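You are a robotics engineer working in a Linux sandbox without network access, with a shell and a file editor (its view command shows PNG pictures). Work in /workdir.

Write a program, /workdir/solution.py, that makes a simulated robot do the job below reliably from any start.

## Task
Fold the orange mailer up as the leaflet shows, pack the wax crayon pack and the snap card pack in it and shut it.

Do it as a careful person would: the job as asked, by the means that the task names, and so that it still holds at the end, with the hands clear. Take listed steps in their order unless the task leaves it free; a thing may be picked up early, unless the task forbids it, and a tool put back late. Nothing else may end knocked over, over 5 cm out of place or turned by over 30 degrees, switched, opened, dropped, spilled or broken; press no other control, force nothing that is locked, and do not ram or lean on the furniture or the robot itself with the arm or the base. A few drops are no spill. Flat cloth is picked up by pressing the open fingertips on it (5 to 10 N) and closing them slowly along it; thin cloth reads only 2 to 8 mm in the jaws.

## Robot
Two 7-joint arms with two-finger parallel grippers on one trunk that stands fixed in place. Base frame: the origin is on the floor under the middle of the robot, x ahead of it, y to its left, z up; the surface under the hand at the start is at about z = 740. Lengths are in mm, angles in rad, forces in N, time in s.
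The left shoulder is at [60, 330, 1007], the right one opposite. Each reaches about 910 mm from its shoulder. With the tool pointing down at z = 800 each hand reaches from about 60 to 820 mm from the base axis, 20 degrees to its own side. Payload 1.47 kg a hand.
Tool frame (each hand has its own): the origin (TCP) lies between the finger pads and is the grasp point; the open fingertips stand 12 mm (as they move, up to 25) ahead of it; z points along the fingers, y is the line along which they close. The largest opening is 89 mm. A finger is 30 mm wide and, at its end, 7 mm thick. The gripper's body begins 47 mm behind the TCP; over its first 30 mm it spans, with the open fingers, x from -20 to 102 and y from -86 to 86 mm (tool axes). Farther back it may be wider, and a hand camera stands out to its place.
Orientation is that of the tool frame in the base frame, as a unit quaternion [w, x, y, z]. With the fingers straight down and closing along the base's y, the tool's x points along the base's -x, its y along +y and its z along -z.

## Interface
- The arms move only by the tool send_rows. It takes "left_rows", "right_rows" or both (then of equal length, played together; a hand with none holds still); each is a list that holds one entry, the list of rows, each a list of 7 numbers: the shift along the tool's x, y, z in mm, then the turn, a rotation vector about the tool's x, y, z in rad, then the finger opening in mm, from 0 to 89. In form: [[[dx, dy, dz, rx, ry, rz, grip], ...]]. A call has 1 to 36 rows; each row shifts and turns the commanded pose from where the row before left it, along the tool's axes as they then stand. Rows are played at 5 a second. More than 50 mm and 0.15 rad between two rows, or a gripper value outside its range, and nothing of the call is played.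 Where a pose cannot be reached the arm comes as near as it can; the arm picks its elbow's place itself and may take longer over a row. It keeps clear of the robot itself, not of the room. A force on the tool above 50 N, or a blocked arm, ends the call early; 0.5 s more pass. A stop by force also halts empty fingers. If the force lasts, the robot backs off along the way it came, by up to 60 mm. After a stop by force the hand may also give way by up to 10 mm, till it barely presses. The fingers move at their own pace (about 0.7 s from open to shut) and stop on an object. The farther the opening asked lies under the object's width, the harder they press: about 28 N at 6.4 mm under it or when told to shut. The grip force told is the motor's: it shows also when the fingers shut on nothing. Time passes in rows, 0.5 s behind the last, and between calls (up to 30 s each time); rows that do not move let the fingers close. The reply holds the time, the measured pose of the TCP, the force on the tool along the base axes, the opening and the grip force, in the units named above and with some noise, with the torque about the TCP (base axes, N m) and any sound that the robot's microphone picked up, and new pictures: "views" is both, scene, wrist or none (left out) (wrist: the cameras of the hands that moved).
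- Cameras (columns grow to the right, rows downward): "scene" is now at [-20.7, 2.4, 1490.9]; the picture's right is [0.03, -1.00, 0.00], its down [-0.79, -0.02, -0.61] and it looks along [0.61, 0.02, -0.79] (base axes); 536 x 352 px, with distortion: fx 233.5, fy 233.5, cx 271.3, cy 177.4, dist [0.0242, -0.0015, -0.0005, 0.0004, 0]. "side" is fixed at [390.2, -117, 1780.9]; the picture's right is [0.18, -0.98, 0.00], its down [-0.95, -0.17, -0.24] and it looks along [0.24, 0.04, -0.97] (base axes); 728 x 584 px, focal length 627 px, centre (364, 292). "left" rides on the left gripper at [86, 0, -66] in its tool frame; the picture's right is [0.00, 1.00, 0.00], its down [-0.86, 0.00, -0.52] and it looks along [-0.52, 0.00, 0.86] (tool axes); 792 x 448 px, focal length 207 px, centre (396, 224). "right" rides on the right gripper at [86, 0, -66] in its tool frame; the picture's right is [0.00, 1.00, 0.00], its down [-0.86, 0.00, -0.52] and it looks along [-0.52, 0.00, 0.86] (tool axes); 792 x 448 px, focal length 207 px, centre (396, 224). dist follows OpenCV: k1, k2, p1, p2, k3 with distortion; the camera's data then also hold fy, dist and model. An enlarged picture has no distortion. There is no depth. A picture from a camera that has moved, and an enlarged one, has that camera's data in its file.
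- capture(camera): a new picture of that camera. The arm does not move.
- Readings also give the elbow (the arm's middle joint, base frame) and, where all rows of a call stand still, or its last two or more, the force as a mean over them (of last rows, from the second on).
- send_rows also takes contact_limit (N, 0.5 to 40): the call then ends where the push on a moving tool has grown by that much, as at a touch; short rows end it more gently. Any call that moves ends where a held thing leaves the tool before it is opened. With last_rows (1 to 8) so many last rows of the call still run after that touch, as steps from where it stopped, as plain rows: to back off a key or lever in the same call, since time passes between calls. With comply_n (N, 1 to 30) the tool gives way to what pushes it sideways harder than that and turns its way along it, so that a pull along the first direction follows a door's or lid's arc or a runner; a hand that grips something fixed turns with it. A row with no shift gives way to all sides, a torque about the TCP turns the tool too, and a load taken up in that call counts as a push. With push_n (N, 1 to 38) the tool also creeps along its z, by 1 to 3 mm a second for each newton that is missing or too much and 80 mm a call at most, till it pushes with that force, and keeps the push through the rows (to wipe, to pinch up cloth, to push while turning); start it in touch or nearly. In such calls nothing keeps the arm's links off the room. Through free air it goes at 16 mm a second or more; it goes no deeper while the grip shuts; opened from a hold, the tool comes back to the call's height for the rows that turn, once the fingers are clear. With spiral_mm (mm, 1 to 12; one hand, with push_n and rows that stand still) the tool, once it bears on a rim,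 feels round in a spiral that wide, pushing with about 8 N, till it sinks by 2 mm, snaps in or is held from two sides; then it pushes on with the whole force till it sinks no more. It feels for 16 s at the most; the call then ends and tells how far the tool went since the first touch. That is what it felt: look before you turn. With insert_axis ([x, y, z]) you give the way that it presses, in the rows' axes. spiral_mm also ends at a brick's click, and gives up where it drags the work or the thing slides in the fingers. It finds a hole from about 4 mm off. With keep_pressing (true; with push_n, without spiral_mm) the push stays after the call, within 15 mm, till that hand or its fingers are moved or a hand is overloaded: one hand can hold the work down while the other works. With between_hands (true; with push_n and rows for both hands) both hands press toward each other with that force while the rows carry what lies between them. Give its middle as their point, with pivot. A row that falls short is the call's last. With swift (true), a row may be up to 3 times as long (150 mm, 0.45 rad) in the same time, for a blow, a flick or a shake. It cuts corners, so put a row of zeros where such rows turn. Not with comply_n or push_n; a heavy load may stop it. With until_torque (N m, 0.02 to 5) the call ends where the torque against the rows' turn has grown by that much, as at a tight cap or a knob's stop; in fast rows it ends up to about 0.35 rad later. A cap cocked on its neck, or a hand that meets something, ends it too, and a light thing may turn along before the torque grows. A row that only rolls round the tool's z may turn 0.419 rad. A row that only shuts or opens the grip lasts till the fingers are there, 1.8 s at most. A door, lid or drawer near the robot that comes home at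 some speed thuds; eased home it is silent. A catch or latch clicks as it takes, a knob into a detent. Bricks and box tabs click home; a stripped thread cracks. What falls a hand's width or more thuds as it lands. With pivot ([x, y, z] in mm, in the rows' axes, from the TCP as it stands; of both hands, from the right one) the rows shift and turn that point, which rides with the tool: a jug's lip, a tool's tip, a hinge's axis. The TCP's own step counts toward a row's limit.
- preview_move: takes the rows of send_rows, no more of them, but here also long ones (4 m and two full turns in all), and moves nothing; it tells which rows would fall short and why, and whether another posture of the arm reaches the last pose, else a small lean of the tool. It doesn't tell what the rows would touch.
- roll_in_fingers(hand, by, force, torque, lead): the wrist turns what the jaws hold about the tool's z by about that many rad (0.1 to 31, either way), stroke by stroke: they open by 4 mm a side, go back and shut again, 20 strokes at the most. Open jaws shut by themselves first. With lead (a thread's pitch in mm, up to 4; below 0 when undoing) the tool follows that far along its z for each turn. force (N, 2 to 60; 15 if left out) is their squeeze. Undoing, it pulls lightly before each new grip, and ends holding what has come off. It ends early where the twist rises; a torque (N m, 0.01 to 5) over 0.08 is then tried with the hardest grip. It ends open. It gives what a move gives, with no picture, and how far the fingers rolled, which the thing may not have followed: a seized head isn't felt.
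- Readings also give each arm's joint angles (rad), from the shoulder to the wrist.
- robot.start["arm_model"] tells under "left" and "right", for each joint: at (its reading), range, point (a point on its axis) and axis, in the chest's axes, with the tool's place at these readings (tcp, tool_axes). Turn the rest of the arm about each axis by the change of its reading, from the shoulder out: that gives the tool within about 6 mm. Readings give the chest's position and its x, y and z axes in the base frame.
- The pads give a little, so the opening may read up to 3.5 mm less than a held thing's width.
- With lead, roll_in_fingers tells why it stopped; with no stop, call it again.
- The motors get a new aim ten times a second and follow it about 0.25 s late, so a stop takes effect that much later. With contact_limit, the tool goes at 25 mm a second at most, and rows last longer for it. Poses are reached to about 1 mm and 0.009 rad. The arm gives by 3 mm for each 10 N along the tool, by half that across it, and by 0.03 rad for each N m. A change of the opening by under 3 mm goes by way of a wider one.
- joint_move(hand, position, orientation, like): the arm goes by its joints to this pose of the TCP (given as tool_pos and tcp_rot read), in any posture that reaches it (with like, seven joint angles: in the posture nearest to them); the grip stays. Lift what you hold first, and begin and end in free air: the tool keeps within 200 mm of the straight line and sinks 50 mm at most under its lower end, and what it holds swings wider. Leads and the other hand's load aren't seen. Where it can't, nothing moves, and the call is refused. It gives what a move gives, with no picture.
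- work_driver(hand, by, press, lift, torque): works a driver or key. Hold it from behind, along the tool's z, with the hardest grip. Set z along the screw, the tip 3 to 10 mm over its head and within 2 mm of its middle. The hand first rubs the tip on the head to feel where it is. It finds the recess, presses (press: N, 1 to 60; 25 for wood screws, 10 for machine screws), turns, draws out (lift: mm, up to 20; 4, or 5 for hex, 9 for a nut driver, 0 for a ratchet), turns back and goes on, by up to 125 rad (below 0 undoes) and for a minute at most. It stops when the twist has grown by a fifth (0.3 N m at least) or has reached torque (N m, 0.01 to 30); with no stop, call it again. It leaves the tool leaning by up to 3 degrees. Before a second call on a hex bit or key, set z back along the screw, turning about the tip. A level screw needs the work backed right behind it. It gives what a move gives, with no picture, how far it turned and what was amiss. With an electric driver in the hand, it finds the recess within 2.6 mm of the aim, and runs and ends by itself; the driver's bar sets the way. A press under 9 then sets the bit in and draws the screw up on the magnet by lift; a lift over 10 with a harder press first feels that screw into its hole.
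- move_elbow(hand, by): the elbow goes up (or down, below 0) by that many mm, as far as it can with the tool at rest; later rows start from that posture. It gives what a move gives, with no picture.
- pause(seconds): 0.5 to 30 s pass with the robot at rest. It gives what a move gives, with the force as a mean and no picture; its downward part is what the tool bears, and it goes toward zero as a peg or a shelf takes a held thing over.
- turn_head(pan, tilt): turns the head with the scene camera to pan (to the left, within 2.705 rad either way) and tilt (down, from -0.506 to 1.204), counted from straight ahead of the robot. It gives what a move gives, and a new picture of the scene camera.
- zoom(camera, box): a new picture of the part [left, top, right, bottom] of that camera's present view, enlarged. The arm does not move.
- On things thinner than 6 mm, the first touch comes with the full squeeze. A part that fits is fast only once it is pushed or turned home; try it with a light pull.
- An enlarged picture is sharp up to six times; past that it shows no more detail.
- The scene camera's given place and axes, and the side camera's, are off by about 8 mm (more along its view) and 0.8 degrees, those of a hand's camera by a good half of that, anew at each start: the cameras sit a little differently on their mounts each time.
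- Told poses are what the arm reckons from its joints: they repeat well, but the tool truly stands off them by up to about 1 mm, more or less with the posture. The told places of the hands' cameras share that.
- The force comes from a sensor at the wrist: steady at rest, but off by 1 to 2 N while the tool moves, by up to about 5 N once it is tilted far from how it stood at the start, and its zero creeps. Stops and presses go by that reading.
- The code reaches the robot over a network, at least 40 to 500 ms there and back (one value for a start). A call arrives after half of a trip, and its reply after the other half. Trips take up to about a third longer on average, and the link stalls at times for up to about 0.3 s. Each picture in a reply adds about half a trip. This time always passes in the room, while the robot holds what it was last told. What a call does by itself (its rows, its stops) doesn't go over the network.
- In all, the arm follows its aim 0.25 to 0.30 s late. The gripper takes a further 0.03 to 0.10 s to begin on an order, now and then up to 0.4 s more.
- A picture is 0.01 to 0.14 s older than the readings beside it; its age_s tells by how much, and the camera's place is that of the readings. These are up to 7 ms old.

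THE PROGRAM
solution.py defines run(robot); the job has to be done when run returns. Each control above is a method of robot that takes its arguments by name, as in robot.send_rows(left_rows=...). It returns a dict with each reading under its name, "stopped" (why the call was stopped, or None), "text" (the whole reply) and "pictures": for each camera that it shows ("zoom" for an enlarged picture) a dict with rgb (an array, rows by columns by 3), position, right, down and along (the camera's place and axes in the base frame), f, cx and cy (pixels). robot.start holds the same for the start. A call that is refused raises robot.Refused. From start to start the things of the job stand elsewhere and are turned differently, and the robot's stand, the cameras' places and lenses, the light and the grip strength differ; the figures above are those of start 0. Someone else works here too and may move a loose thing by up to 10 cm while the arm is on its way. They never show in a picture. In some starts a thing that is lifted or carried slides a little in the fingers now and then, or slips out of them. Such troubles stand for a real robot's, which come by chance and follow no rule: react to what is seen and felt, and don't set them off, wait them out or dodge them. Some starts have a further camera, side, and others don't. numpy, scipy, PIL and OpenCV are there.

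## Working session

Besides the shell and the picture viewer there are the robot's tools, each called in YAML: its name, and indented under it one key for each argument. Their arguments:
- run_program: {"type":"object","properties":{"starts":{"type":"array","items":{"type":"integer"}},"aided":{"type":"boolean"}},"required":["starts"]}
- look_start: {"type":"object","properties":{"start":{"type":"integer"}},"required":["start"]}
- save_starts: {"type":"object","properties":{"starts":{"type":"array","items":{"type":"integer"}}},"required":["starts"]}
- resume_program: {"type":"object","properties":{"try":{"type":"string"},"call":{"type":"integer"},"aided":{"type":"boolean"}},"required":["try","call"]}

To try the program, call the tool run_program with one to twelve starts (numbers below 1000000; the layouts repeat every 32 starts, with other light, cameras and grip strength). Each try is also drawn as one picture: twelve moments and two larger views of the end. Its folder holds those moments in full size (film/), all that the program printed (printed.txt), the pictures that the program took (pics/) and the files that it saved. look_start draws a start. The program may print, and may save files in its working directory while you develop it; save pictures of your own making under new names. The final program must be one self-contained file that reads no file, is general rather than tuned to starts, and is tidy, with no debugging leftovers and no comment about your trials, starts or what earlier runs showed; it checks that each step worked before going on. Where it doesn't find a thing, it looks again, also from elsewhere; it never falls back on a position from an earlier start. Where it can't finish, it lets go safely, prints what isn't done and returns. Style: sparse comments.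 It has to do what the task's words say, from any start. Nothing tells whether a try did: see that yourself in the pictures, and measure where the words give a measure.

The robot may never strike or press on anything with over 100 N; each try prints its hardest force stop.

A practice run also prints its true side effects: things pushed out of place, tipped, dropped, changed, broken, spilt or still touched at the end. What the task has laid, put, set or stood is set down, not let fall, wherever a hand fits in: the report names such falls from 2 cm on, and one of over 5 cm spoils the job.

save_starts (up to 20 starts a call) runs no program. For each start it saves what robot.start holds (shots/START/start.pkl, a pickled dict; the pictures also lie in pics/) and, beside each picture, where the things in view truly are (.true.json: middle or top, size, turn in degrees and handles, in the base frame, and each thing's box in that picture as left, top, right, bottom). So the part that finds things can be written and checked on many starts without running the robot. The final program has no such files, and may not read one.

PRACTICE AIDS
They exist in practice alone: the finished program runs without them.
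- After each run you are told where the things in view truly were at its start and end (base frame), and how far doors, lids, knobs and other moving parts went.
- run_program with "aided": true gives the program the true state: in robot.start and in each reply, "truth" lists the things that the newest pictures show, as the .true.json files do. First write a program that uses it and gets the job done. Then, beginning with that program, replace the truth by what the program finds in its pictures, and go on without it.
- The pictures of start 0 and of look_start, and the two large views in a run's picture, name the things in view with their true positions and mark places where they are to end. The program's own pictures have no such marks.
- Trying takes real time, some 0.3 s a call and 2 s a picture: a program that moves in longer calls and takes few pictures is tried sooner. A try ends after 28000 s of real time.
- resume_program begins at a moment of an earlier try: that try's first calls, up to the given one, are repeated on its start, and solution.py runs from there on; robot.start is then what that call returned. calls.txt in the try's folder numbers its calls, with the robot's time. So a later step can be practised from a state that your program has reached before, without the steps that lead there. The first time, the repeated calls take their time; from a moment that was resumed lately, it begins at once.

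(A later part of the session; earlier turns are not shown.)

```bash
cd /workdir && ls && wc -l dev/*.py && cat mk.sh && cat dev/job.py
```

```text
__pycache__
brief.sh
dev
ex.sh
mk.sh
pics
runs
shots
show.sh
solution.py
start0
tmp
  112 dev/cage.py
  270 dev/core.py
   71 dev/devtools.py
  149 dev/job.py
  121 dev/lid.py
  168 dev/packs.py
  174 dev/scene.py
  123 dev/sides.py
  206 dev/sight.py
   33 dev/util.py
  104 dev/walls.py
 1531 total
#!/bin/bash
# mk.sh [run call stage [until]]
cd /workdir; cat dev/{core,devtools,sight,scene,cage,walls,sides,packs,lid,job}.py > solution.py
if [ -n "$1" ]; then python3 - "$@" <<'P'
import sys,pickle,glob
r=pickle.load(open(glob.glob(f'/workdir/runs/{sys.argv[1]}*/state_{sys.argv[2]}.pkl')[0],'rb')); r['stage']=int(sys.argv[3])
if len(sys.argv)>4: r['until']=int(sys.argv[4])
r['step']=len(sys.argv)>5
open('/workdir/solution.py','a').write(f'\nRESUME = {r!r}\n')
P
fi
python3 -m py_compile solution.py


class Job:
    def __init__(self, robot):
        self.A = Arms(robot)
        self.S = Scene(self.A)
        self.cards = Pack('snap card pack', (82, 56, 19), (255, 315, 0.27, (0.5, -1, 0.5)), 15)
        self.crayons = Pack('wax crayon pack', (95, 52, 18), (138, 200, 0.27, (-1, 0.5, 0.5)), 0)
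        self.mishaps = Snag, robot.Refused

    def back_off(self):
        """Lets go and draws both hands back along their fingers and up."""
        A = self.A
        for hand in sorted(HANDS, key=lambda h: A.force(h)[2]):
            try:
                if A.opening(hand) > max(1.2, A.aim[hand][2] + 1):
                    A.grip(min(89, A.opening(hand) + 12), hand)
                if A.tip(hand)[2] < TABLE + 190:
                    A.shift(hand, -60 * A.aim[hand][1][:, 2], step=15)
                    A.shift(hand, max(0, TABLE + 150 - A.tip(hand)[2]) * UP, step=25)
            except self.mishaps:
                pass

    def attempt(self, aim, act):
        try:
            act()
        except self.mishaps as mishap:
            print(f'{aim}: {mishap}')
            log('SNAG', aim, str(mishap)[:200])
            self.back_off()
            return False
        return True

    def achieve(self, aim, done, act, tries=4):
        """Acts and looks until the aim is seen to be reached."""
        for _ in range(tries):
            if done():
                return
            self.attempt(aim, act)
            if not self.attempt(aim, self.S.look):
                self.S.look()
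            mark(self, aim)
        if not done():
            raise Failure(f'failed to {aim}')

    def clear_away(self, pack, frames):
        """Keeps a pack off the blank's way and out of the hands' room."""
        A, S = self.A, self.S

        def clear():
            locate(S, pack)
            return is_aside(S, pack.place, frames) and can_grasp(A, pack, pack.lean)
        self.achieve(f'move the {pack.name} aside', clear, lambda: park(A, S, pack, frames), 5)

    def bring(self, x, y, yaw, slack):
        A, S, goal = self.A, self.S, Frame([x, y, TABLE], yaw)

        def there():
            return abs(S.values[0] - x) < slack and abs(S.values[1] - y) < 25 and abs(wrap(S.values[2] - yaw)) < 3

        def slide():
            if S.angle('front') > 45:
                return slide_by_wall(A, S, goal)
            for pack in (self.cards, self.crayons):
                self.clear_away(pack, plan_stroke(A, S, goal)[0])
            slide_blank(A, S, *plan_stroke(A, S, goal))
        self.achieve('slide the mailer into place', there, slide, 7)

    def bring_to_bench(self):
        self.bring(max(self.S.edge + 45, 480), 0, -90, 20)

    def fold_walls(self):
        A, S = self.A, self.S
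        side = 1 if abs(wrap(S.values[2])) < 90 else -1
        aside = np.interp(S.edge, (310, 360), (-165, -40))  # a near wrist has to stay beside its shoulder
        for wall, fold, x, y, twist in (('front', fold_front, 79, aside, 12), ('back', fold_back, 85, 0, -4)):
            def act():
                self.bring(max(S.edge + x, 394), y * side, -90 + (90 - twist) * side, 5)
                fold(A, S)
            self.achieve(f'fold up the {wall} wall', lambda: S.angle(wall) > 74, act)

    def fold_ears(self):
        A, S = self.A, self.S
        for hand in HANDS[::-1]:
            def act():
                self.bring(max(S.edge + 75, 455), 0, -90, 25)
                fold_ears(A, S, hand)
            self.achieve('fold in the ears',
                         lambda: min(S.angle(ear, -side_of(hand)) for ear in ('front ear', 'back ear')) > 55, act)

    def roll_sides(self):
        A, S = self.A, self.S
        pressed = set()
        for hand in HANDS:
            clicks = A.clicks

            def act():
                self.bring(S.edge + 6, 0, -90, 6)
                roll_side(A, S, hand)
                pressed.add(hand)

            def done():
                rolled = min(S.angle(part, -side_of(hand)) for part in ('outer', 'top', 'inner')) > 70
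                return rolled and (A.clicks > clicks or hand in pressed)
            self.achieve('roll in the side walls', done, act)

    def pack_up(self):
        A, S = self.A, self.S
        self.bring_to_bench()
        for pack, level, way in ((self.cards, CARD, (0, 1, 0)), (self.crayons, CARD + 19, (1, 0, 0))):
            def act():
                self.bring_to_bench()
                locate(S, pack)
                if not can_grasp(A, pack, pack.lean):
                    self.clear_away(pack, [])
                stow(A, S, pack, level, way)
            self.achieve(f'pack the {pack.name}', lambda: is_packed(S, pack), act, 6)

    def shut(self):
        A, S = self.A, self.S

        def act():
            if lid_tilt(S) < 30:
                self.bring_to_bench()
                tuck_wings(A, S)
                tuck_flap(A, S, 49)
            elif lid_tilt(S) < 68:
                prop_lid(A, side_frame(S, 'left'))
                tuck_flap(A, S, lid_tilt(S))
            press_lid(A, S)
        self.achieve('shut the lid', lambda: S.angle('lid') > 84, act, 4)


def run(robot):
    job = Job(Spy(robot))
    stages = [('find the mailer', job.S.survey), ('fold up the walls', job.fold_walls),
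              ('fold in the ears', job.fold_ears), ('roll in the side walls', job.roll_sides),
              ('pack both packs', job.pack_up), ('shut the lid', job.shut)]
    stages = resume(job, stages)
    for i, (_, stage) in enumerate(stages):
        try:
            stage()
        except (Failure, *job.mishaps) as reason:
            job.back_off()
            print(f'Stopped: {reason}. Not done: {", ".join(name for name, _ in stages[i:])}.')
            log('FAILED', reason)
            return
    print('The mailer is folded, packed and shut.')
    log('DONE')
```

```bash
cd /workdir && cat dev/core.py dev/devtools.py
```

```text
import re

import numpy as np
import cv2
from scipy.ndimage import map_coordinates
from scipy.spatial.transform import Rotation

HANDS = ('left', 'right')
UP = np.array([0.0, 0.0, 1.0])
TABLE, CARD = 740.0, 2.5
ORANGE = (6, 31, 0.58, (1, -1, 0))
GIVE = 0.46  # mm that a hand yields for each newton
BRINK = 36  # how far off the table's edge a fingertip must stay to go below it


class Failure(Exception):
    """The job can't be finished."""


class Snag(Exception):
    """A step went wrong and may be tried again."""


def unit(v):
    v = np.asarray(v, float)
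    return v / np.linalg.norm(v)


def turn(vector):
    return Rotation.from_rotvec(vector).as_matrix()


def turn_vector(R):
    return Rotation.from_matrix(R).as_rotvec()


def axes(z, x):
    z = unit(z)
    x = unit(np.asarray(x, float) - z * (z @ x))
    return np.stack([x, np.cross(z, x), z], 1)


def cos(degrees):
    return np.cos(np.radians(degrees))


def sin(degrees):
    return np.sin(np.radians(degrees))


def wrap(degrees):
    return (degrees + 180) % 360 - 180


def steps(a, b, size):
    return np.linspace(a, b, max(1, int(np.ceil(abs(b - a) / size))) + 1)[1:]


def other(hand):
    return HANDS[hand == 'left']


def side_of(hand):
    return 1 if hand == 'left' else -1


def tip_reach(grip):
    """How far the fingertips stand ahead of the TCP at this opening."""
    return np.sqrt(55.0 ** 2 - (grip / 2 - 9) ** 2) - 29.9


def at_tip(tip, R, grip=0, x=0, y=0):
    """The pose that puts the point (x, y) of the fingertips' plane at tip."""
    return np.asarray(tip, float) - R @ [x, y, tip_reach(grip)], R, grip


def raised(pose, height):
    return pose[0] + height * UP, pose[1], pose[2]


def landing(pose, depth):
    """Poses that slow down to a pose from above and go on by depth."""
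    return [raised(pose, h) for h in (35, 16, 8, 5, 3, 1.5, 0, *steps(0, -depth, 2.5))]


class Frame:
    """Mailer axes: u along the front wall, v toward the lid, z up from the table."""

    def __init__(self, origin, yaw, mirror=1):
        self.origin, self.yaw, self.mirror = np.array(origin, float), yaw, mirror
        self.R = turn(UP * np.radians(yaw)) * [mirror, 1, 1]

    def point(self, *p):
        return self.origin + self.way(*p)

    def way(self, *d):
        return self.R @ np.ravel(d)

    def local(self, p):
        return (np.asarray(p) - self.origin) @ self.R

    def tool(self, z, x):
        return axes(self.way(z), self.way(x))

    def facing(self, direction):
        """The same frame, mirrored if need be so that u points this way."""
        return Frame(self.origin, self.yaw, self.mirror * np.sign(self.R[:, 0] @ direction))


def lane_at(F, point, along, x):
    """How far along a way in the mailer one has to go from a point to come to this x of the base."""
    return (x - F.point(point)[0]) / F.way(along)[0]


class Chain:
    """Kinematics of one arm, used to choose postures away from the joint limits."""

    def __init__(self, start, hand):
        model = start['arm_model'][hand]
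        chest, place = np.array(start['chest axes'], float).T, np.array(start['chest position'], float)
        self.hand, self.at = hand, np.array(model['at'])
        self.low, self.high = np.array(model['range']).T
        self.points = np.array(model['point']) @ chest.T + place
        self.axes = np.array([unit(a) for a in np.array(model['axis']) @ chest.T])
        self.tcp = chest @ model['tcp'] + place
        self.tool = Rotation.from_matrix(chest @ np.array(model['tool_axes']).T).as_matrix()
        self.cross = [np.cross(np.eye(3), a) for a in self.axes]

    def forward(self, q):
        R, shift, points, ways = np.eye(3), np.zeros(3), np.empty((7, 3)), np.empty((7, 3))
        for i, (K, angle) in enumerate(zip(self.cross, q - self.at)):
            points[i], ways[i] = R @ self.points[i] + shift, R @ self.axes[i]
            R = R @ (np.eye(3) + np.sin(angle) * K + (1 - np.cos(angle)) * K @ K)
            shift = points[i] - R @ self.points[i]
        return R @ self.tcp + shift, R @ self.tool, points, ways

    def solve(self, p, R, q, rest):
        for i in range(40):
            at, now, points, ways = self.forward(q)
            error = np.r_[(p - at) / 300, turn_vector(R @ now.T)]
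            if i > 8 and np.linalg.norm(error) < 1e-3:
                break
            J = np.vstack([np.cross(ways, at - points).T / 300, ways.T])
            change = J.T @ np.linalg.solve(J @ J.T + 2e-3 * np.eye(6), error)
            if i < 8:
                change += (np.eye(7) - np.linalg.pinv(J) @ J) @ (0.3 * (rest - q))
            q = np.clip(q + change * min(1, 0.5 / max(1e-9, abs(change).max())), self.low + 0.03, self.high - 0.03)
        return q, np.linalg.norm(error)

    def posture(self, p, R):
        """The best joint angles for a pose, and by how much they miss it."""
        reach = p - self.points[0]
        rest = np.array([-side_of(self.hand) * np.arctan2(reach[1], reach[0]), 0.3, 0, 1.6, 0, 1.2, 0])
        found = [self.solve(p, R, rest + [0, 0, 0, 0, q5, 0, q7], rest) for q7 in (0, -2, 2) for q5 in (0, -1.2, 1.2)]

        def cost(item):
            q, error = item
            return (100 * (error > 2e-3) + error + abs(q[2]) + 0.5 * abs(q[4]) + 0.3 * abs(q[6])
                    + 3 * max(0, abs(q[6]) - 2.6) + 2 * (q[5] < 0))
        return min(found, key=cost)


class Arms:
    """Moves the hands through absolute poses (position, axes, opening)."""

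    def __init__(self, robot):
        self.robot, self.last, self.clicks = robot, robot.start, 0
        self.chains = {h: Chain(robot.start, h) for h in HANDS}
        self.aim = {h: (*self.pose(h), float(np.clip(self.opening(h), 0, 89))) for h in HANDS}

    def pose(self, hand):
        w, x, y, z = self.last[hand + '_tcp_rot']
        return np.array(self.last[hand + '_tool_pos'], float), Rotation.from_quat([x, y, z, w]).as_matrix()

    def tip(self, hand):
        p, R = self.pose(hand)
        return p + R[:, 2] * tip_reach(self.opening(hand))

    def force(self, hand):
        return np.array(self.last[hand + '_contact_force'], float)

    def opening(self, hand):
        return self.last[hand + '_opening']

    def note(self, reply):
        self.last = reply
        self.clicks += reply['text'].partition('heard:')[2].count('click')
        return reply

    def settle(self, *hands):
        """After a stop, the robot goes on from the measured poses."""
        for hand in hands:
            self.aim[hand] = (*self.pose(hand), self.aim[hand][2])

    def wait(self, seconds):
        self.note(self.robot.pause(seconds=seconds))

    def path(self, hand, poses, step=45, angle=0.14):
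        p, R, grip = self.aim[hand]
        path = []
        for q, Q, opening in poses:
            twist = turn_vector(R.T @ Q)
            count = max(np.linalg.norm(q - p) / step, np.linalg.norm(twist) / angle)
            path += [(p + (q - p) * k, R @ turn(twist * k), opening) for k in steps(0, 1, 1 / max(count, 1))]
            p, R = q, Q
        return path

    def play(self, paths, carrying=False, **options):
        """Plays the hands' paths together. With a contact limit, tells whether they ended at a touch."""
        length = max(map(len, paths.values()))
        for first in range(0, length, 36):
            rows = {}
            for hand, path in paths.items():
                rows[hand + '_rows'] = [[]]
                for i in range(first, min(first + 36, length)):
                    (p, R, _), (q, Q, grip) = self.aim[hand], path[min(i, len(path) - 1)]
                    rows[hand + '_rows'][0].append([*map(float, (*R.T @ (q - p), *turn_vector(R.T @ Q), grip))])
                    self.aim[hand] = q, Q, grip
            reply = self.note(self.robot.send_rows(**rows, **options))
            if reply['stopped'] or 'out of reach' in reply['text']:
                short = max(np.linalg.norm(self.pose(h)[0] - self.aim[h][0]) for h in paths)
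                idle = {h: [self.aim[h]] for h in HANDS if h not in paths}
                self.settle(*(HANDS if reply['stopped'] else paths))
                slip = re.search(r'row (\d+).*held thing left', reply['stopped'] or '')
                if slip and not carrying:
                    row = first + int(slip[1]) - 1
                    rest = {h: path[min(row, len(path) - 1):] for h, path in paths.items()}
                    return self.together({**rest, **idle}, **options)
                if reply['stopped'] and 'contact_limit' in options and not slip:
                    return True
                if reply['stopped'] or short > 6:
                    raise Snag(reply['stopped'] or 'a pose is out of reach')
        return False

    def go(self, hand, *poses, step=45, angle=0.14, **options):
        return self.play({hand: self.path(hand, poses, step, angle)}, **options)

    def shifted(self, hand, by=(0, 0, 0), grip=None):
        p, R, opening = self.aim[hand]
        return p + by, R, opening if grip is None else grip

    def shift(self, hand, by=(0, 0, 0), grip=None, **options):
        return self.go(hand, self.shifted(hand, by, grip), **options)

    def grip(self, opening, *hands):
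        poses = {h: [self.shifted(h, grip=opening)] for h in hands if self.aim[h][2] != opening}
        if poses:
            self.together(poses)

    def swing(self, hand, pose):
        """Goes to a pose in free air by the joints, in a posture with room to move on."""
        p, R, _ = pose
        x, y, z, w = map(float, Rotation.from_matrix(R).as_quat())
        like = self.chains[hand].posture(p, R)[0]
        self.note(self.robot.joint_move(hand=hand, position=[*map(float, p)], orientation=[w, x, y, z],
                                        like=[*map(float, like)]))
        self.aim[hand] = p, R, self.aim[hand][2]
        if self.last['stopped']:
            self.settle(*HANDS)
            raise Snag(self.last['stopped'])

    def together(self, poses, step=45, angle=0.14, **options):
        return self.play({h: self.path(h, p, step, angle) for h, p in poses.items()}, **options)

    def press(self, hand, pose, newtons):
        """Comes down on the card at this pose and bears on it."""
        self.go(hand, *landing(pose, GIVE * newtons))
        for _ in range(2):
            force = self.force(hand)
            self.shift(hand, np.clip([*0.25 * force[:2], GIVE * (force[2] - newtons)], -4, 4))

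# ---- dev tools
import time, re, builtins, pickle, base64, zlib
np.set_printoptions(precision=1, suppress=True, linewidth=200)
_log = open('log.txt', 'w', buffering=1)
TRUTH = {}
RESUME = None
def log(*a): builtins.print(re.sub(r'\[ +', '[', re.sub(' +', ' ', ' '.join(map(str, a)))), file=_log)
SHORT={'front wall':'FW','back wall':'BW','left front ear':'LFE','right front ear':'RFE','left back ear':'LBE','right back ear':'RBE','left outer wall':'LO','right outer wall':'RO','left wall top':'LT','right wall top':'RT','left inner wall':'LI','right inner wall':'RI','left lid wing':'LW','right lid wing':'RW','tuck flap':'TF'}
MINE=['FW','BW','lid','TF','RO','RT','RI','RFE','RBE','RW','LO','LT','LI','LFE','LBE','LW']
def true_angles(): return {SHORT.get(n[14:],n[14:]):t['now'] for n,t in TRUTH.items() if 'now' in t}
def ang():
    s=''; m=TRUTH.get('orange mailer')
    if m: s+='%d,%d,%d y%d t%d | '%(*m['centre'],m['yaw'],m['tilt'])
    now=true_angles(); s+=' '.join('%s=%.0f'%(n,a) for n,a in sorted(now.items()) if abs(a-ang.told.get(n,0))>2.5)
    ang.told.update({n:a for n,a in now.items() if abs(a-ang.told.get(n,0))>2.5})
    return s
ang.told={}
def st(A,F,tag='',hands=HANDS):
    r=A.last; s='%s c%d'%(tag,A.robot.n)
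    for h in hands:
        e=np.linalg.norm(A.pose(h)[0]-A.aim[h][0])
        s+=' %s%s F%s'%(h[0].upper(),np.round(F.local(A.tip(h))).astype(int),np.round(A.force(h)@F.R).astype(int))+(' e%.0f'%e if e>2 else '')+(' o%.1f'%A.opening(h) if A.opening(h)>0.5 else '')
    log(s,'|',ang())
def pack_error(pack,place):
    t=TRUTH.get(pack.name)
    return t and 'err %s z%d t%d'%(np.r_[place[:2]-t['centre'][:2],wrap(2*(place[2]-t['yaw']))/2],t['centre'][2],t['tilt'])
def report(S,values,sighting):
    m=TRUTH.get('orange mailer'); now=true_angles()
    err=m and np.r_[values[:2]-m['centre'][:2],wrap(values[2]-m['yaw'])]
    log('  look',values[:3],'%.3f'%sighting.misfit(values,1),'err',err,' '.join('%s=%.0f(%.0f)'%(n,a,now.get(n,np.nan)) for n,a in zip(MINE,values[3:]) if (abs(a-now[n])>5 if n in now else abs(a)>5)))
class Spy:
    def __init__(self, robot):
        self.r=robot; self.start=robot.start; self.n=RESUME['n'] if RESUME else 0; self.Refused=robot.Refused
        TRUTH.update({t['name']:t for t in robot.start.get('truth',[])})
    def __getattr__(self, name):
        def call(**k):
            r=getattr(self.r,name)(**k); self.n+=1
            new={t['name']:t for t in r.get('truth',[])}
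            for n in ('orange mailer','snap card pack','wax crayon pack'):
                if n in new and n in TRUTH and name!='send_rows' and np.linalg.norm(np.subtract(new[n]['centre'],TRUTH[n]['centre']))>15: log('JUMP',self.n,n,TRUTH[n]['centre'],new[n]['centre'])
            TRUTH.update(new)
            m=re.search(r'[^\n]*out of reach[^\n]*',r.get('text',''))
            if m: log('REACH',self.n,m.group(0)[:260],*[np.round(r[h+'_joint angles'],1) for h in HANDS])
            if r.get('stopped') and 'contact_limit' not in k: log('STOP',self.n,r['stopped'][:160])
            m=re.search(r'heard[^\n;]*',r.get('text',''))
            if m: log('SOUND',self.n,m.group(0)[:160])
            if name=='capture': builtins.print(self.n,k['camera'],ang.told and repr({**true_angles(),'pose':TRUTH['orange mailer']['centre']+[TRUTH['orange mailer']['yaw']]}),file=open('captures.txt','a'))
            return r
        return call
def mark(job,tag):
    A,S=job.A,job.S
    log('MARK',tag,'call',A.robot.n,'t=%.0f'%A.last['t'],ang())
    pickle.dump(dict(n=A.robot.n,grips={h:float(A.aim[h][2]) for h in HANDS},mounts={h:m.tolist() for h,m in S.mounts.items()},values=S.values.tolist(),edge=float(S.edge),
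        packs=[None if p.place is None else p.place.tolist() for p in (job.cards,job.crayons)]),open('state_%d.pkl'%A.robot.n,'wb'))
def resume(job,stages):
    if not RESUME: return stages
    A,S,r=job.A,job.S,RESUME
    A.last={**A.last,**A.robot.pause(seconds=0.5)}
    for h in HANDS: A.aim[h]=(*A.pose(h),r['grips'][h]); S.mounts[h][:]=r['mounts'][h]
    S.values,S.edge=np.array(r['values']),r['edge']
    for p,place in zip((job.cards,job.crayons),r['packs']): p.place=None if place is None else np.array(place[:3])
    S.views=[S.view(h) for h in HANDS]
    return stages[r['stage']:r.get('until',99)]

_go = Arms.go
def stepwise(A=None, F=None, hand=None):
    def go(self, h, *poses, **k):
        for p in poses:
            _go(self, h, p, **k); st(A, F, 's', HANDS if hand is None else [hand])
    Arms.go = go if A and RESUME and RESUME.get('step') else _go
```

```bash
cd /workdir && cat dev/sight.py dev/scene.py
```

```text
def rectangle(u0, u1, v0, v1):
    return [(u0, v0), (u1, v0), (u1, v1), (u0, v1)]


def blank_panels():
    """For each panel: its parent, a point of its hinge, the way from the hinge into it, and its outline."""
    flap = [(77.5, 229), (77.5, 266.5), (76, 274), (71.6, 280.6), (65, 285), (57.5, 286.5)]
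    wing = [(3, 0), (4, 8), (8, 17), (15, 27), (24, 35), (35, 44), (50, 54), (85, 54), (104, 0)]
    ear = [(90.3, 59), (142, 59), (142, 101), (117, 115.5), (90.3, 117)]
    panels = {'floor': (None, None, None, rectangle(-93, 93, -57, 57)),
              'front': ('floor', (0, -57), (0, -1), rectangle(-90.3, 90.3, -119, -57)),
              'back': ('floor', (0, 57), (0, 1), rectangle(-90.3, 90.3, 57, 119)),
              'lid': ('back', (0, 119), (0, 1), rectangle(-82.5, 82.5, 119, 229)),
              'flap': ('lid', (0, 229), (0, 1), flap + [(-u, v) for u, v in flap[::-1]])}
    for s in (1, -1):
        for name, parent, hinge, outline in (
                ('outer', 'floor', 93, rectangle(93, 156, -58, 58)),
                ('top', ('outer', s), 156, rectangle(156, 163, -54.5, 54.5)),
                ('inner', ('top', s), 163, [(163, -54), (223.5, -51), (226, -40), (226, 40), (223.5, 51), (163, 54)]),
                ('front ear', 'front', 90.3, [(u, -v) for u, v in ear]),
                ('back ear', 'back', 90.3, ear),
                ('wing', 'lid', 82, [(82 + d, 119 + v) for v, d in wing])):
            panels[name, s] = parent, (s * hinge, 0), (s, 0), [(s * u, v) for u, v in outline]
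    return panels


def prism(outline, height):
    """Points along the edges of a flat convex part."""
    corners = np.array(outline, float)
    ring = [a + (b - a) * k for a, b in zip(corners, np.roll(corners, -1, 0))
            for k in steps(0, 1, 5 / np.linalg.norm(b - a))]
    posts = [(*c, z) for c in corners for z in steps(0, height, 5)[:-1]]
    return np.array([(*p, z) for z in (0, height) for p in ring] + posts)


PANELS = blank_panels()
HINGES = list(PANELS)[1:]
CLOUDS = {name: prism(panel[3], CARD) for name, panel in PANELS.items()}


def placed(clouds, x, y, yaw):
    R = turn(UP * np.radians(yaw))
    return [cloud @ R.T + (x, y, TABLE) for cloud in clouds]


def mailer_parts(values):
    """The panels' points for x, y, yaw and the hinges' angles."""
    moves = {'floor': (np.eye(3), np.zeros(3))}
    for name, angle in zip(HINGES, values[3:]):
        parent, hinge, way, _ = PANELS[name]
        R, shift = moves[parent]
        fold, pivot = turn(np.radians(angle) * np.array([way[1], -way[0], 0])), np.array([*hinge, CARD / 2])
        moves[name] = R @ fold, shift + R @ (pivot - fold @ pivot)
    return placed([CLOUDS[name] @ R.T + shift for name, (R, shift) in moves.items()], *values[:3])


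def filled(mask):
    outlines = cv2.findContours(mask, cv2.RETR_EXTERNAL, cv2.CHAIN_APPROX_SIMPLE)[0]
    return cv2.drawContours(np.zeros_like(mask), outlines, -1, 1, -1)


def grown(mask, pixels):
    return cv2.dilate(mask, np.ones((2 * pixels + 1,) * 2, np.uint8))


def sample(image, pixels):
    return map_coordinates(image, [pixels[..., 1], pixels[..., 0]], output=float, order=1)


def slope(image, pixels, reach):
    change = np.stack([sample(image, pixels + d) - sample(image, pixels - d) for d in reach * np.eye(2)], 1)
    return change / (np.linalg.norm(change, axis=1, keepdims=True) + 1e-9)


class View:
    """A hand camera's picture at twice its size. The mount holds the camera's shift and turn from its told place."""

    def __init__(self, picture, mount):
        self.mount, self.position = mount, np.array(picture['position'], float)
        self.axes = np.array([picture[k] for k in ('right', 'down', 'along')], float).T
        self.f, self.centre = 2 * picture['f'], 2 * np.array([picture['cx'], picture['cy']]) - 0.5
        self.rgb = cv2.resize(cv2.GaussianBlur(picture['rgb'].astype(np.float32) / 255, (0, 0), 0.6), None, fx=2, fy=2)
        self.hue, self.saturation, self.value = cv2.split(cv2.cvtColor(self.rgb, cv2.COLOR_RGB2HSV))
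        self.size = np.array(self.hue.shape[::-1])
        self.pale = (self.saturation < 0.36) & (self.value > 0.3) & (self.hue > 38) & (self.hue < 140)
        self.pale[-80:] = False  # the gripper's housing

    def camera(self):
        return self.position + self.axes @ self.mount[:3], self.axes @ turn(np.radians(self.mount[3:]))

    def project(self, points):
        """Pixels; far outside the picture for points that aren't in front of the camera."""
        position, R = self.camera()
        local = (points - position) @ R
        depth = local[..., 2:]
        return np.where(depth > 15, self.f * local[..., :2] / np.maximum(depth, 15) + self.centre, -1e6)

    def on_plane(self, pixels, z):
        position, R = self.camera()
        rays = np.c_[(pixels - self.centre) / self.f, np.ones(len(pixels))] @ R.T
        return position + rays * (z - position[2]) / np.minimum(rays[:, 2:], -1e-3)

    def inside(self, pixels):
        return ((pixels > 6) & (pixels < self.size - 7)).all(-1)

    def patch(self, colour):
        """The pixels of a colour, with their border put halfway up the change of colour."""
        low, high, saturation, mix = colour
        core = (self.hue > low) & (self.hue < high) & (self.saturation > saturation) & (self.value > 0.14)
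        strength = self.rgb @ np.array(mix, np.float32)
        core = cv2.morphologyEx(np.uint8(core & (strength > 0.045)), cv2.MORPH_OPEN, np.ones((5, 5), np.uint8))
        return np.uint8(strength > 0.5 * grown(strength * core, 5)) & grown(core, 3)

    def allow_for_glare(self, mask):
        """Bright spots on or beside a glossy thing no longer count as bare table."""
        usual = np.median(np.r_[self.value[self.pale & (grown(mask, 40) > 0)], 0.5])
        self.pale &= grown(pieces(np.uint8(self.value > 1.12 * usual), grown(mask, 12)), 12) == 0

    def draw(self, parts, shrink=1):
        image = np.zeros(self.size[::-1] // shrink, np.uint8)
        for part in parts:
            pixels = self.project(part)
            pixels = (pixels[pixels[:, 0] > -1e5] + 0.5) / shrink - 0.5
            if len(pixels) > 2:
                cv2.fillConvexPoly(image, cv2.convexHull(np.int32(np.round(pixels * 8))), 1, cv2.LINE_8, 3)
        return image


def pieces(mask, near):
    """The connected pieces of a mask that reach into another."""
    labels = cv2.connectedComponents(mask)[1]
    return np.uint8(np.isin(labels, labels[(near > 0) & (mask > 0)]))


def largest(mask):
    count, labels, stats, _ = cv2.connectedComponentsWithStats(mask)
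    return np.uint8(labels == 1 + np.argmax(stats[1:, 4])) if count > 1 else mask


def signed_distance(mask):
    out, inside = (cv2.distanceTransform(m, cv2.DIST_L2, cv2.DIST_MASK_PRECISE) for m in (1 - mask, mask))
    return np.where(mask, 0.5 - inside, out - 0.5)


class Sighting:
    """Fits a model, given as a function from values to convex parts, to its masks in some views."""

    def __init__(self, model, views, masks):
        self.model, self.views, self.masks = model, views, masks
        self.distances = [signed_distance(m) for m in masks]
        self.small = [(m[2::4, 2::4] > 0, v.pale[2::4, 2::4] & (m[2::4, 2::4] == 0)) for v, m in zip(views, masks)]

    def misfit(self, values, slack=0):
        """Area of the thing outside the model and of bare table inside it, as a share of the thing's area."""
        parts, wrong = self.model(values), 0
        for view, (seen, bare) in zip(self.views, self.small):
            drawn = view.draw(parts, 4)
            wrong += np.count_nonzero(seen & (grown(drawn, slack) == 0))
            wrong += np.count_nonzero(bare & (grown(1 - drawn, slack + 1) == 0))
        return wrong / max(1, sum(np.count_nonzero(seen) for seen, _ in self.small))

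    def search(self, values, strides):
        """Walks downhill on the misfit in ever shorter strides."""
        values, best = np.array(values, float), self.misfit(values)
        for scale in (1, 1, 0.5, 0.5, 0.25):
            for stride in np.diag(strides)[np.nonzero(strides)] * scale:
                for change in (stride, -stride):
                    while (misfit := self.misfit(values + change)) < best - 0.002:
                        values, best = values + change, misfit
        return values

    def outline(self, view, parts):
        """Which of the parts' points lie on their outline in this view, and its normals there."""
        drawn = filled(cv2.morphologyEx(view.draw(parts), cv2.MORPH_CLOSE, np.ones((5, 5), np.uint8)))
        pixels = view.project(np.vstack(parts))
        chosen = np.flatnonzero(view.inside(pixels))
        chosen = chosen[sample(drawn, pixels[chosen]) + sample(1 - grown(1 - drawn, 1), pixels[chosen]) < 1.8]
        return chosen, -slope(cv2.blur(np.float32(drawn), (7, 7)), pixels[chosen], 2)

    def refine(self, values, spread, mounts=()):
        """Draws the model's outline onto that of the masks. The cameras' mounts, if given, are adjusted too."""
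        count, prior = len(values), np.r_[values, np.zeros(6 * len(mounts))]
        spread = np.r_[spread, np.tile([5, 5, 7, 0.5, 0.5, 0.5], len(mounts))]
        free, state = np.flatnonzero(spread), np.concatenate([values, *mounts])

        def parts_at(state):
            for i, mount in enumerate(mounts):
                mount[:] = state[count + 6 * i:][:6]
            return self.model(state[:count])

        def pixels_at(state, outlines):
            points = np.vstack(parts_at(state))
            return [view.project(points[chosen]) for view, (chosen, _) in zip(self.views, outlines)]
        for reach in (40, 30, 22, 16, 12, 9, 7, 5, 4, 4):
            outlines = [self.outline(view, parts_at(state)) for view in self.views]
            pixels, normals = pixels_at(state, outlines), np.vstack([n for _, n in outlines])
            gaps = np.concatenate([sample(d, p) for d, p in zip(self.distances, pixels)])
            alike = (np.vstack([slope(d, p, 3) for d, p in zip(self.distances, pixels)]) * normals).sum(1) > 0.75
            weights = alike * np.maximum(0, 1 - (gaps / reach) ** 2) ** 2 / (2 + reach / 4) ** 2
            J = np.stack([((np.vstack(pixels_at(state + change, outlines)) - np.vstack(pixels)) * normals).sum(1)
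                          for change in 0.01 * np.eye(len(state))[free]], 1).clip(-1, 1) / 0.01
            state[free] -= np.linalg.solve(J.T * weights @ J + np.diag(spread[free] ** -2.0),
                                           J.T * weights @ gaps + (state - prior)[free] / spread[free] ** 2)
        parts_at(state)
        return state[:count]


class Pack:
    def __init__(self, name, size, colour, lean):
        self.name, self.size, self.colour, self.lean, self.place = name, size, colour, lean, None
        self.cloud = prism(rectangle(-size[0] / 2, size[0] / 2, -size[1] / 2, size[1] / 2), size[2])

    def parts(self, values):
        return placed([self.cloud], *values)

    def mask(self, view):
        mask = view.patch(self.colour)
        pixels = np.argwhere(mask)[:, ::-1]
        spots = view.on_plane(pixels, TABLE + 10)
        mask[tuple(pixels[(abs(spots[:, :2] - (580, 0)) > (400, 640)).any(1), ::-1].T)] = 0
        mask &= largest(grown(mask, 4))
        if mask.any():
            cv2.fillConvexPoly(mask, cv2.convexHull(cv2.findNonZero(mask)), 1)
            view.allow_for_glare(mask)
        return mask

    def find(self, views):
        """Sets the place (x, y, yaw) of the pack if it is seen lying flat on the table."""
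        seen = sorted(((self.mask(v), v) for v in views), key=lambda item: item[0].sum(), reverse=True)
        seen = [(mask, view) for mask, view in seen[:2] if mask.sum() > max(300, 0.25 * seen[0][0].sum())]
        for count in range(len(seen), 0, -1):
            masks, views = zip(*seen[:count])
            sighting = Sighting(self.parts, views, masks)
            middle = views[0].on_plane(np.argwhere(masks[0])[:, ::-1], TABLE + self.size[2] / 2).mean(0)
            guesses = [sighting.refine(sighting.search([*middle[:2], yaw], [6, 6, 12]), [20, 20, 20])
                       for yaw in (0, 60, 120)]
            place = min(guesses, key=sighting.misfit)
            log('  pack', self.name[:4], place, '%.3f' % sighting.misfit(place, 1), pack_error(self, place))
            if sighting.misfit(place, 1) < 0.05:
                self.place = place
                return True
        return False


def watch_pose(hand, x, height):
    side = side_of(hand)
    return at_tip((x, 270 * side, TABLE + height), axes([0, -side * sin(35), -cos(35)], [1, 0, 0]))


def mailer_sighting(views):
    return Sighting(mailer_parts, views, [filled(largest(v.patch(ORANGE))) for v in views])


def table_grid(x_step, y_step, width):
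    x, y = np.meshgrid(np.arange(190, 1000, x_step), np.arange(-width, width, y_step), indexing='ij')
    return np.stack([x, y, np.full(x.shape, TABLE)], -1)


def orange_middle(sighting):
    grid = table_grid(5, 5, 600)
    seen = sum(sample(mask, view.project(grid)) for view, mask in zip(sighting.views, sighting.masks)) > 0.5
    return grid[seen].mean(0) if seen.sum() > 200 else None


def table_edge(views):
    """The x at which the dark floor gives way to the table."""
    grid, found = table_grid(1, 5, 380), []
    for view in views:
        pixels = view.project(grid)
        green, pale = sample(view.rgb[..., 1], pixels), sample(np.uint8(view.pale), pixels) > 0.5
        rise = green[6:-4] - green[:-10]
        rise *= (rise > 0.3 * (green[6:-4] + green[:-10] + 0.05)) & view.inside(pixels)[:-10] & pale[10:]
        found += list(grid[3:, 0, 0][rise.argmax(0)][rise.max(0) > 0.1])
    found = np.array(found)
    agreeing = max((found[abs(found - x) < 4] for x in found), key=len, default=[])
    return np.median(agreeing) if len(agreeing) > 25 else None


class Scene:
    """What the hand cameras have shown of the table, the mailer and the packs."""

    def __init__(self, A):
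        self.A, self.mounts = A, {h: np.zeros(6) for h in HANDS}
        self.values, self.edge, self.doubted, self.views, self.expected = None, None, None, [], {}

    def frame(self):
        return Frame([*self.values[:2], TABLE], self.values[2])

    def angle(self, *hinge):
        return self.values[3 + HINGES.index(hinge if len(hinge) > 1 else hinge[0])]

    def height(self, panel):
        return mailer_parts(self.values)[list(PANELS).index(panel)][:, 2].min() - TABLE

    def view(self, hand):
        return View(self.A.robot.capture(camera=hand)['pictures'][hand], self.mounts[hand])

    def watch(self, x, height):
        for hand in HANDS:
            self.A.swing(hand, watch_pose(hand, np.clip(x + 30, 420, 680), height))
        self.views = [self.view(h) for h in HANDS]
        return self.views

    def find_blank(self, views):
        sighting = mailer_sighting(views)
        middle = orange_middle(sighting)
        if middle is None:
            return None
        spread = np.r_[20, 20, 8, np.zeros(len(HINGES))]
        guesses = [sighting.search(np.r_[frame_at(middle, yaw).origin[:2], yaw, 0 * spread[3:]], spread)
                   for yaw in range(0, 360, 30)]
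        values = sighting.refine(min(guesses, key=sighting.misfit), spread, [self.mounts[h] for h in HANDS])
        log('  blank', values[:3], '%.3f' % sighting.misfit(values, 1), *self.mounts.values())
        return values if sighting.misfit(values, 1) < 0.02 else None

    def survey(self):
        """Finds the flat blank and the table's edge. Seen from two sides, the blank also calibrates the cameras."""
        R = axes(-UP, [-1, 0, 0])
        for x, y in ((570, 140), (660, 200), (480, 120)):
            self.mounts, views = {h: np.zeros(6) for h in HANDS}, []
            for tip in ((x - 160, y + 110, TABLE + 140), (x, y, TABLE + 270)):
                self.A.together({h: [at_tip(np.multiply(tip, (1, side_of(h), 1)), R, 89)] for h in HANDS})
                views += [self.view(h) for h in HANDS]
            values = self.find_blank(views[2:])
            if values is not None:
                self.A.grip(0, *HANDS)
                views += self.watch(values[0], 280)
                self.values, self.edge, self.views = self.find_blank(views), table_edge(views[4:]), views[2:]
                log('edge', self.edge)
                if self.values is not None and self.edge is not None:
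                    return
        raise Failure("the mailer or the table's edge can't be seen")

    def expect(self, changes):
        """Notes what the step in hand will make of the hinges, or of the place (0, 1, 2)."""
        self.expected.update({k if k in (0, 1, 2) else 3 + HINGES.index(k): v for k, v in changes.items()})

    def match(self, views):
        sighting, changed = mailer_sighting(views), list(self.expected)
        hoped, spread = self.values.copy(), np.r_[8, 8, 4, np.full(len(HINGES), 2.0)]
        hoped[changed], spread[changed] = list(self.expected.values()), 12
        values = sighting.refine(hoped, spread)
        if sighting.misfit(values, 1) > 0.004:
            log('  search', '%.3f' % sighting.misfit(values, 1))
            strides = np.r_[25, 25, 8, np.where(spread[3:] > 2, 25, 10)]
            guesses = [sighting.search(sighting.search(guess, strides * (np.arange(len(strides)) < 3)), strides)
                       for guess in (hoped, self.values, (hoped + self.values) / 2)]
            values = min([values] + [sighting.refine(g, np.maximum(spread, 6)) for g in guesses], key=sighting.misfit)
        report(self, values, sighting)
        return values if sighting.misfit(values, 1) < 0.03 else None

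    def look(self):
        x = self.expected.get(0, self.values[0])
        for ahead, height in ((0, 280 if self.angle('back') < 45 else 220), (60, 320), (-50, 260)):
            values = self.match(self.watch(x + ahead, height))
            if values is not None:
                self.values, self.expected = values, {}
                return
        raise Failure("the mailer's shape can't be made out")

    def glance(self, *hands):
        """Checks from close by that the mailer still lies where it was seen, unless a full look has just proved so."""
        doubted, self.doubted = self.doubted, None
        if doubted is not None and (abs(self.values[:3] - doubted) < 4).all():
            return
        sighting = mailer_sighting([self.view(h) for h in hands])
        values = sighting.refine(self.values, np.r_[8, 8, 4, np.full(len(HINGES), 3.0)])
        log('  glance', values[:3] - self.values[:3], '%.3f' % sighting.misfit(values, 2))
        if sighting.misfit(values, 2) > 0.05 or (abs(values - self.values)[:3] > (9, 9, 4)).any():
            self.doubted = self.values[:3]
            raise Snag('the mailer has been moved')

    def is_bare(self, spot, pack):
        """Whether there is only table, or this pack, around a spot."""
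        disc = spot + [(r * cos(a), r * sin(a), 0) for r in (0, 25, 45, 62) for a in range(0, 360, 20)]
        bare = np.linalg.norm(disc[:, :2] - pack.place[:2], axis=1) < 72
        for view in self.views:
            bare |= sample(np.uint8(view.pale), view.project(disc)) > 0.5
        return bare.all()
```

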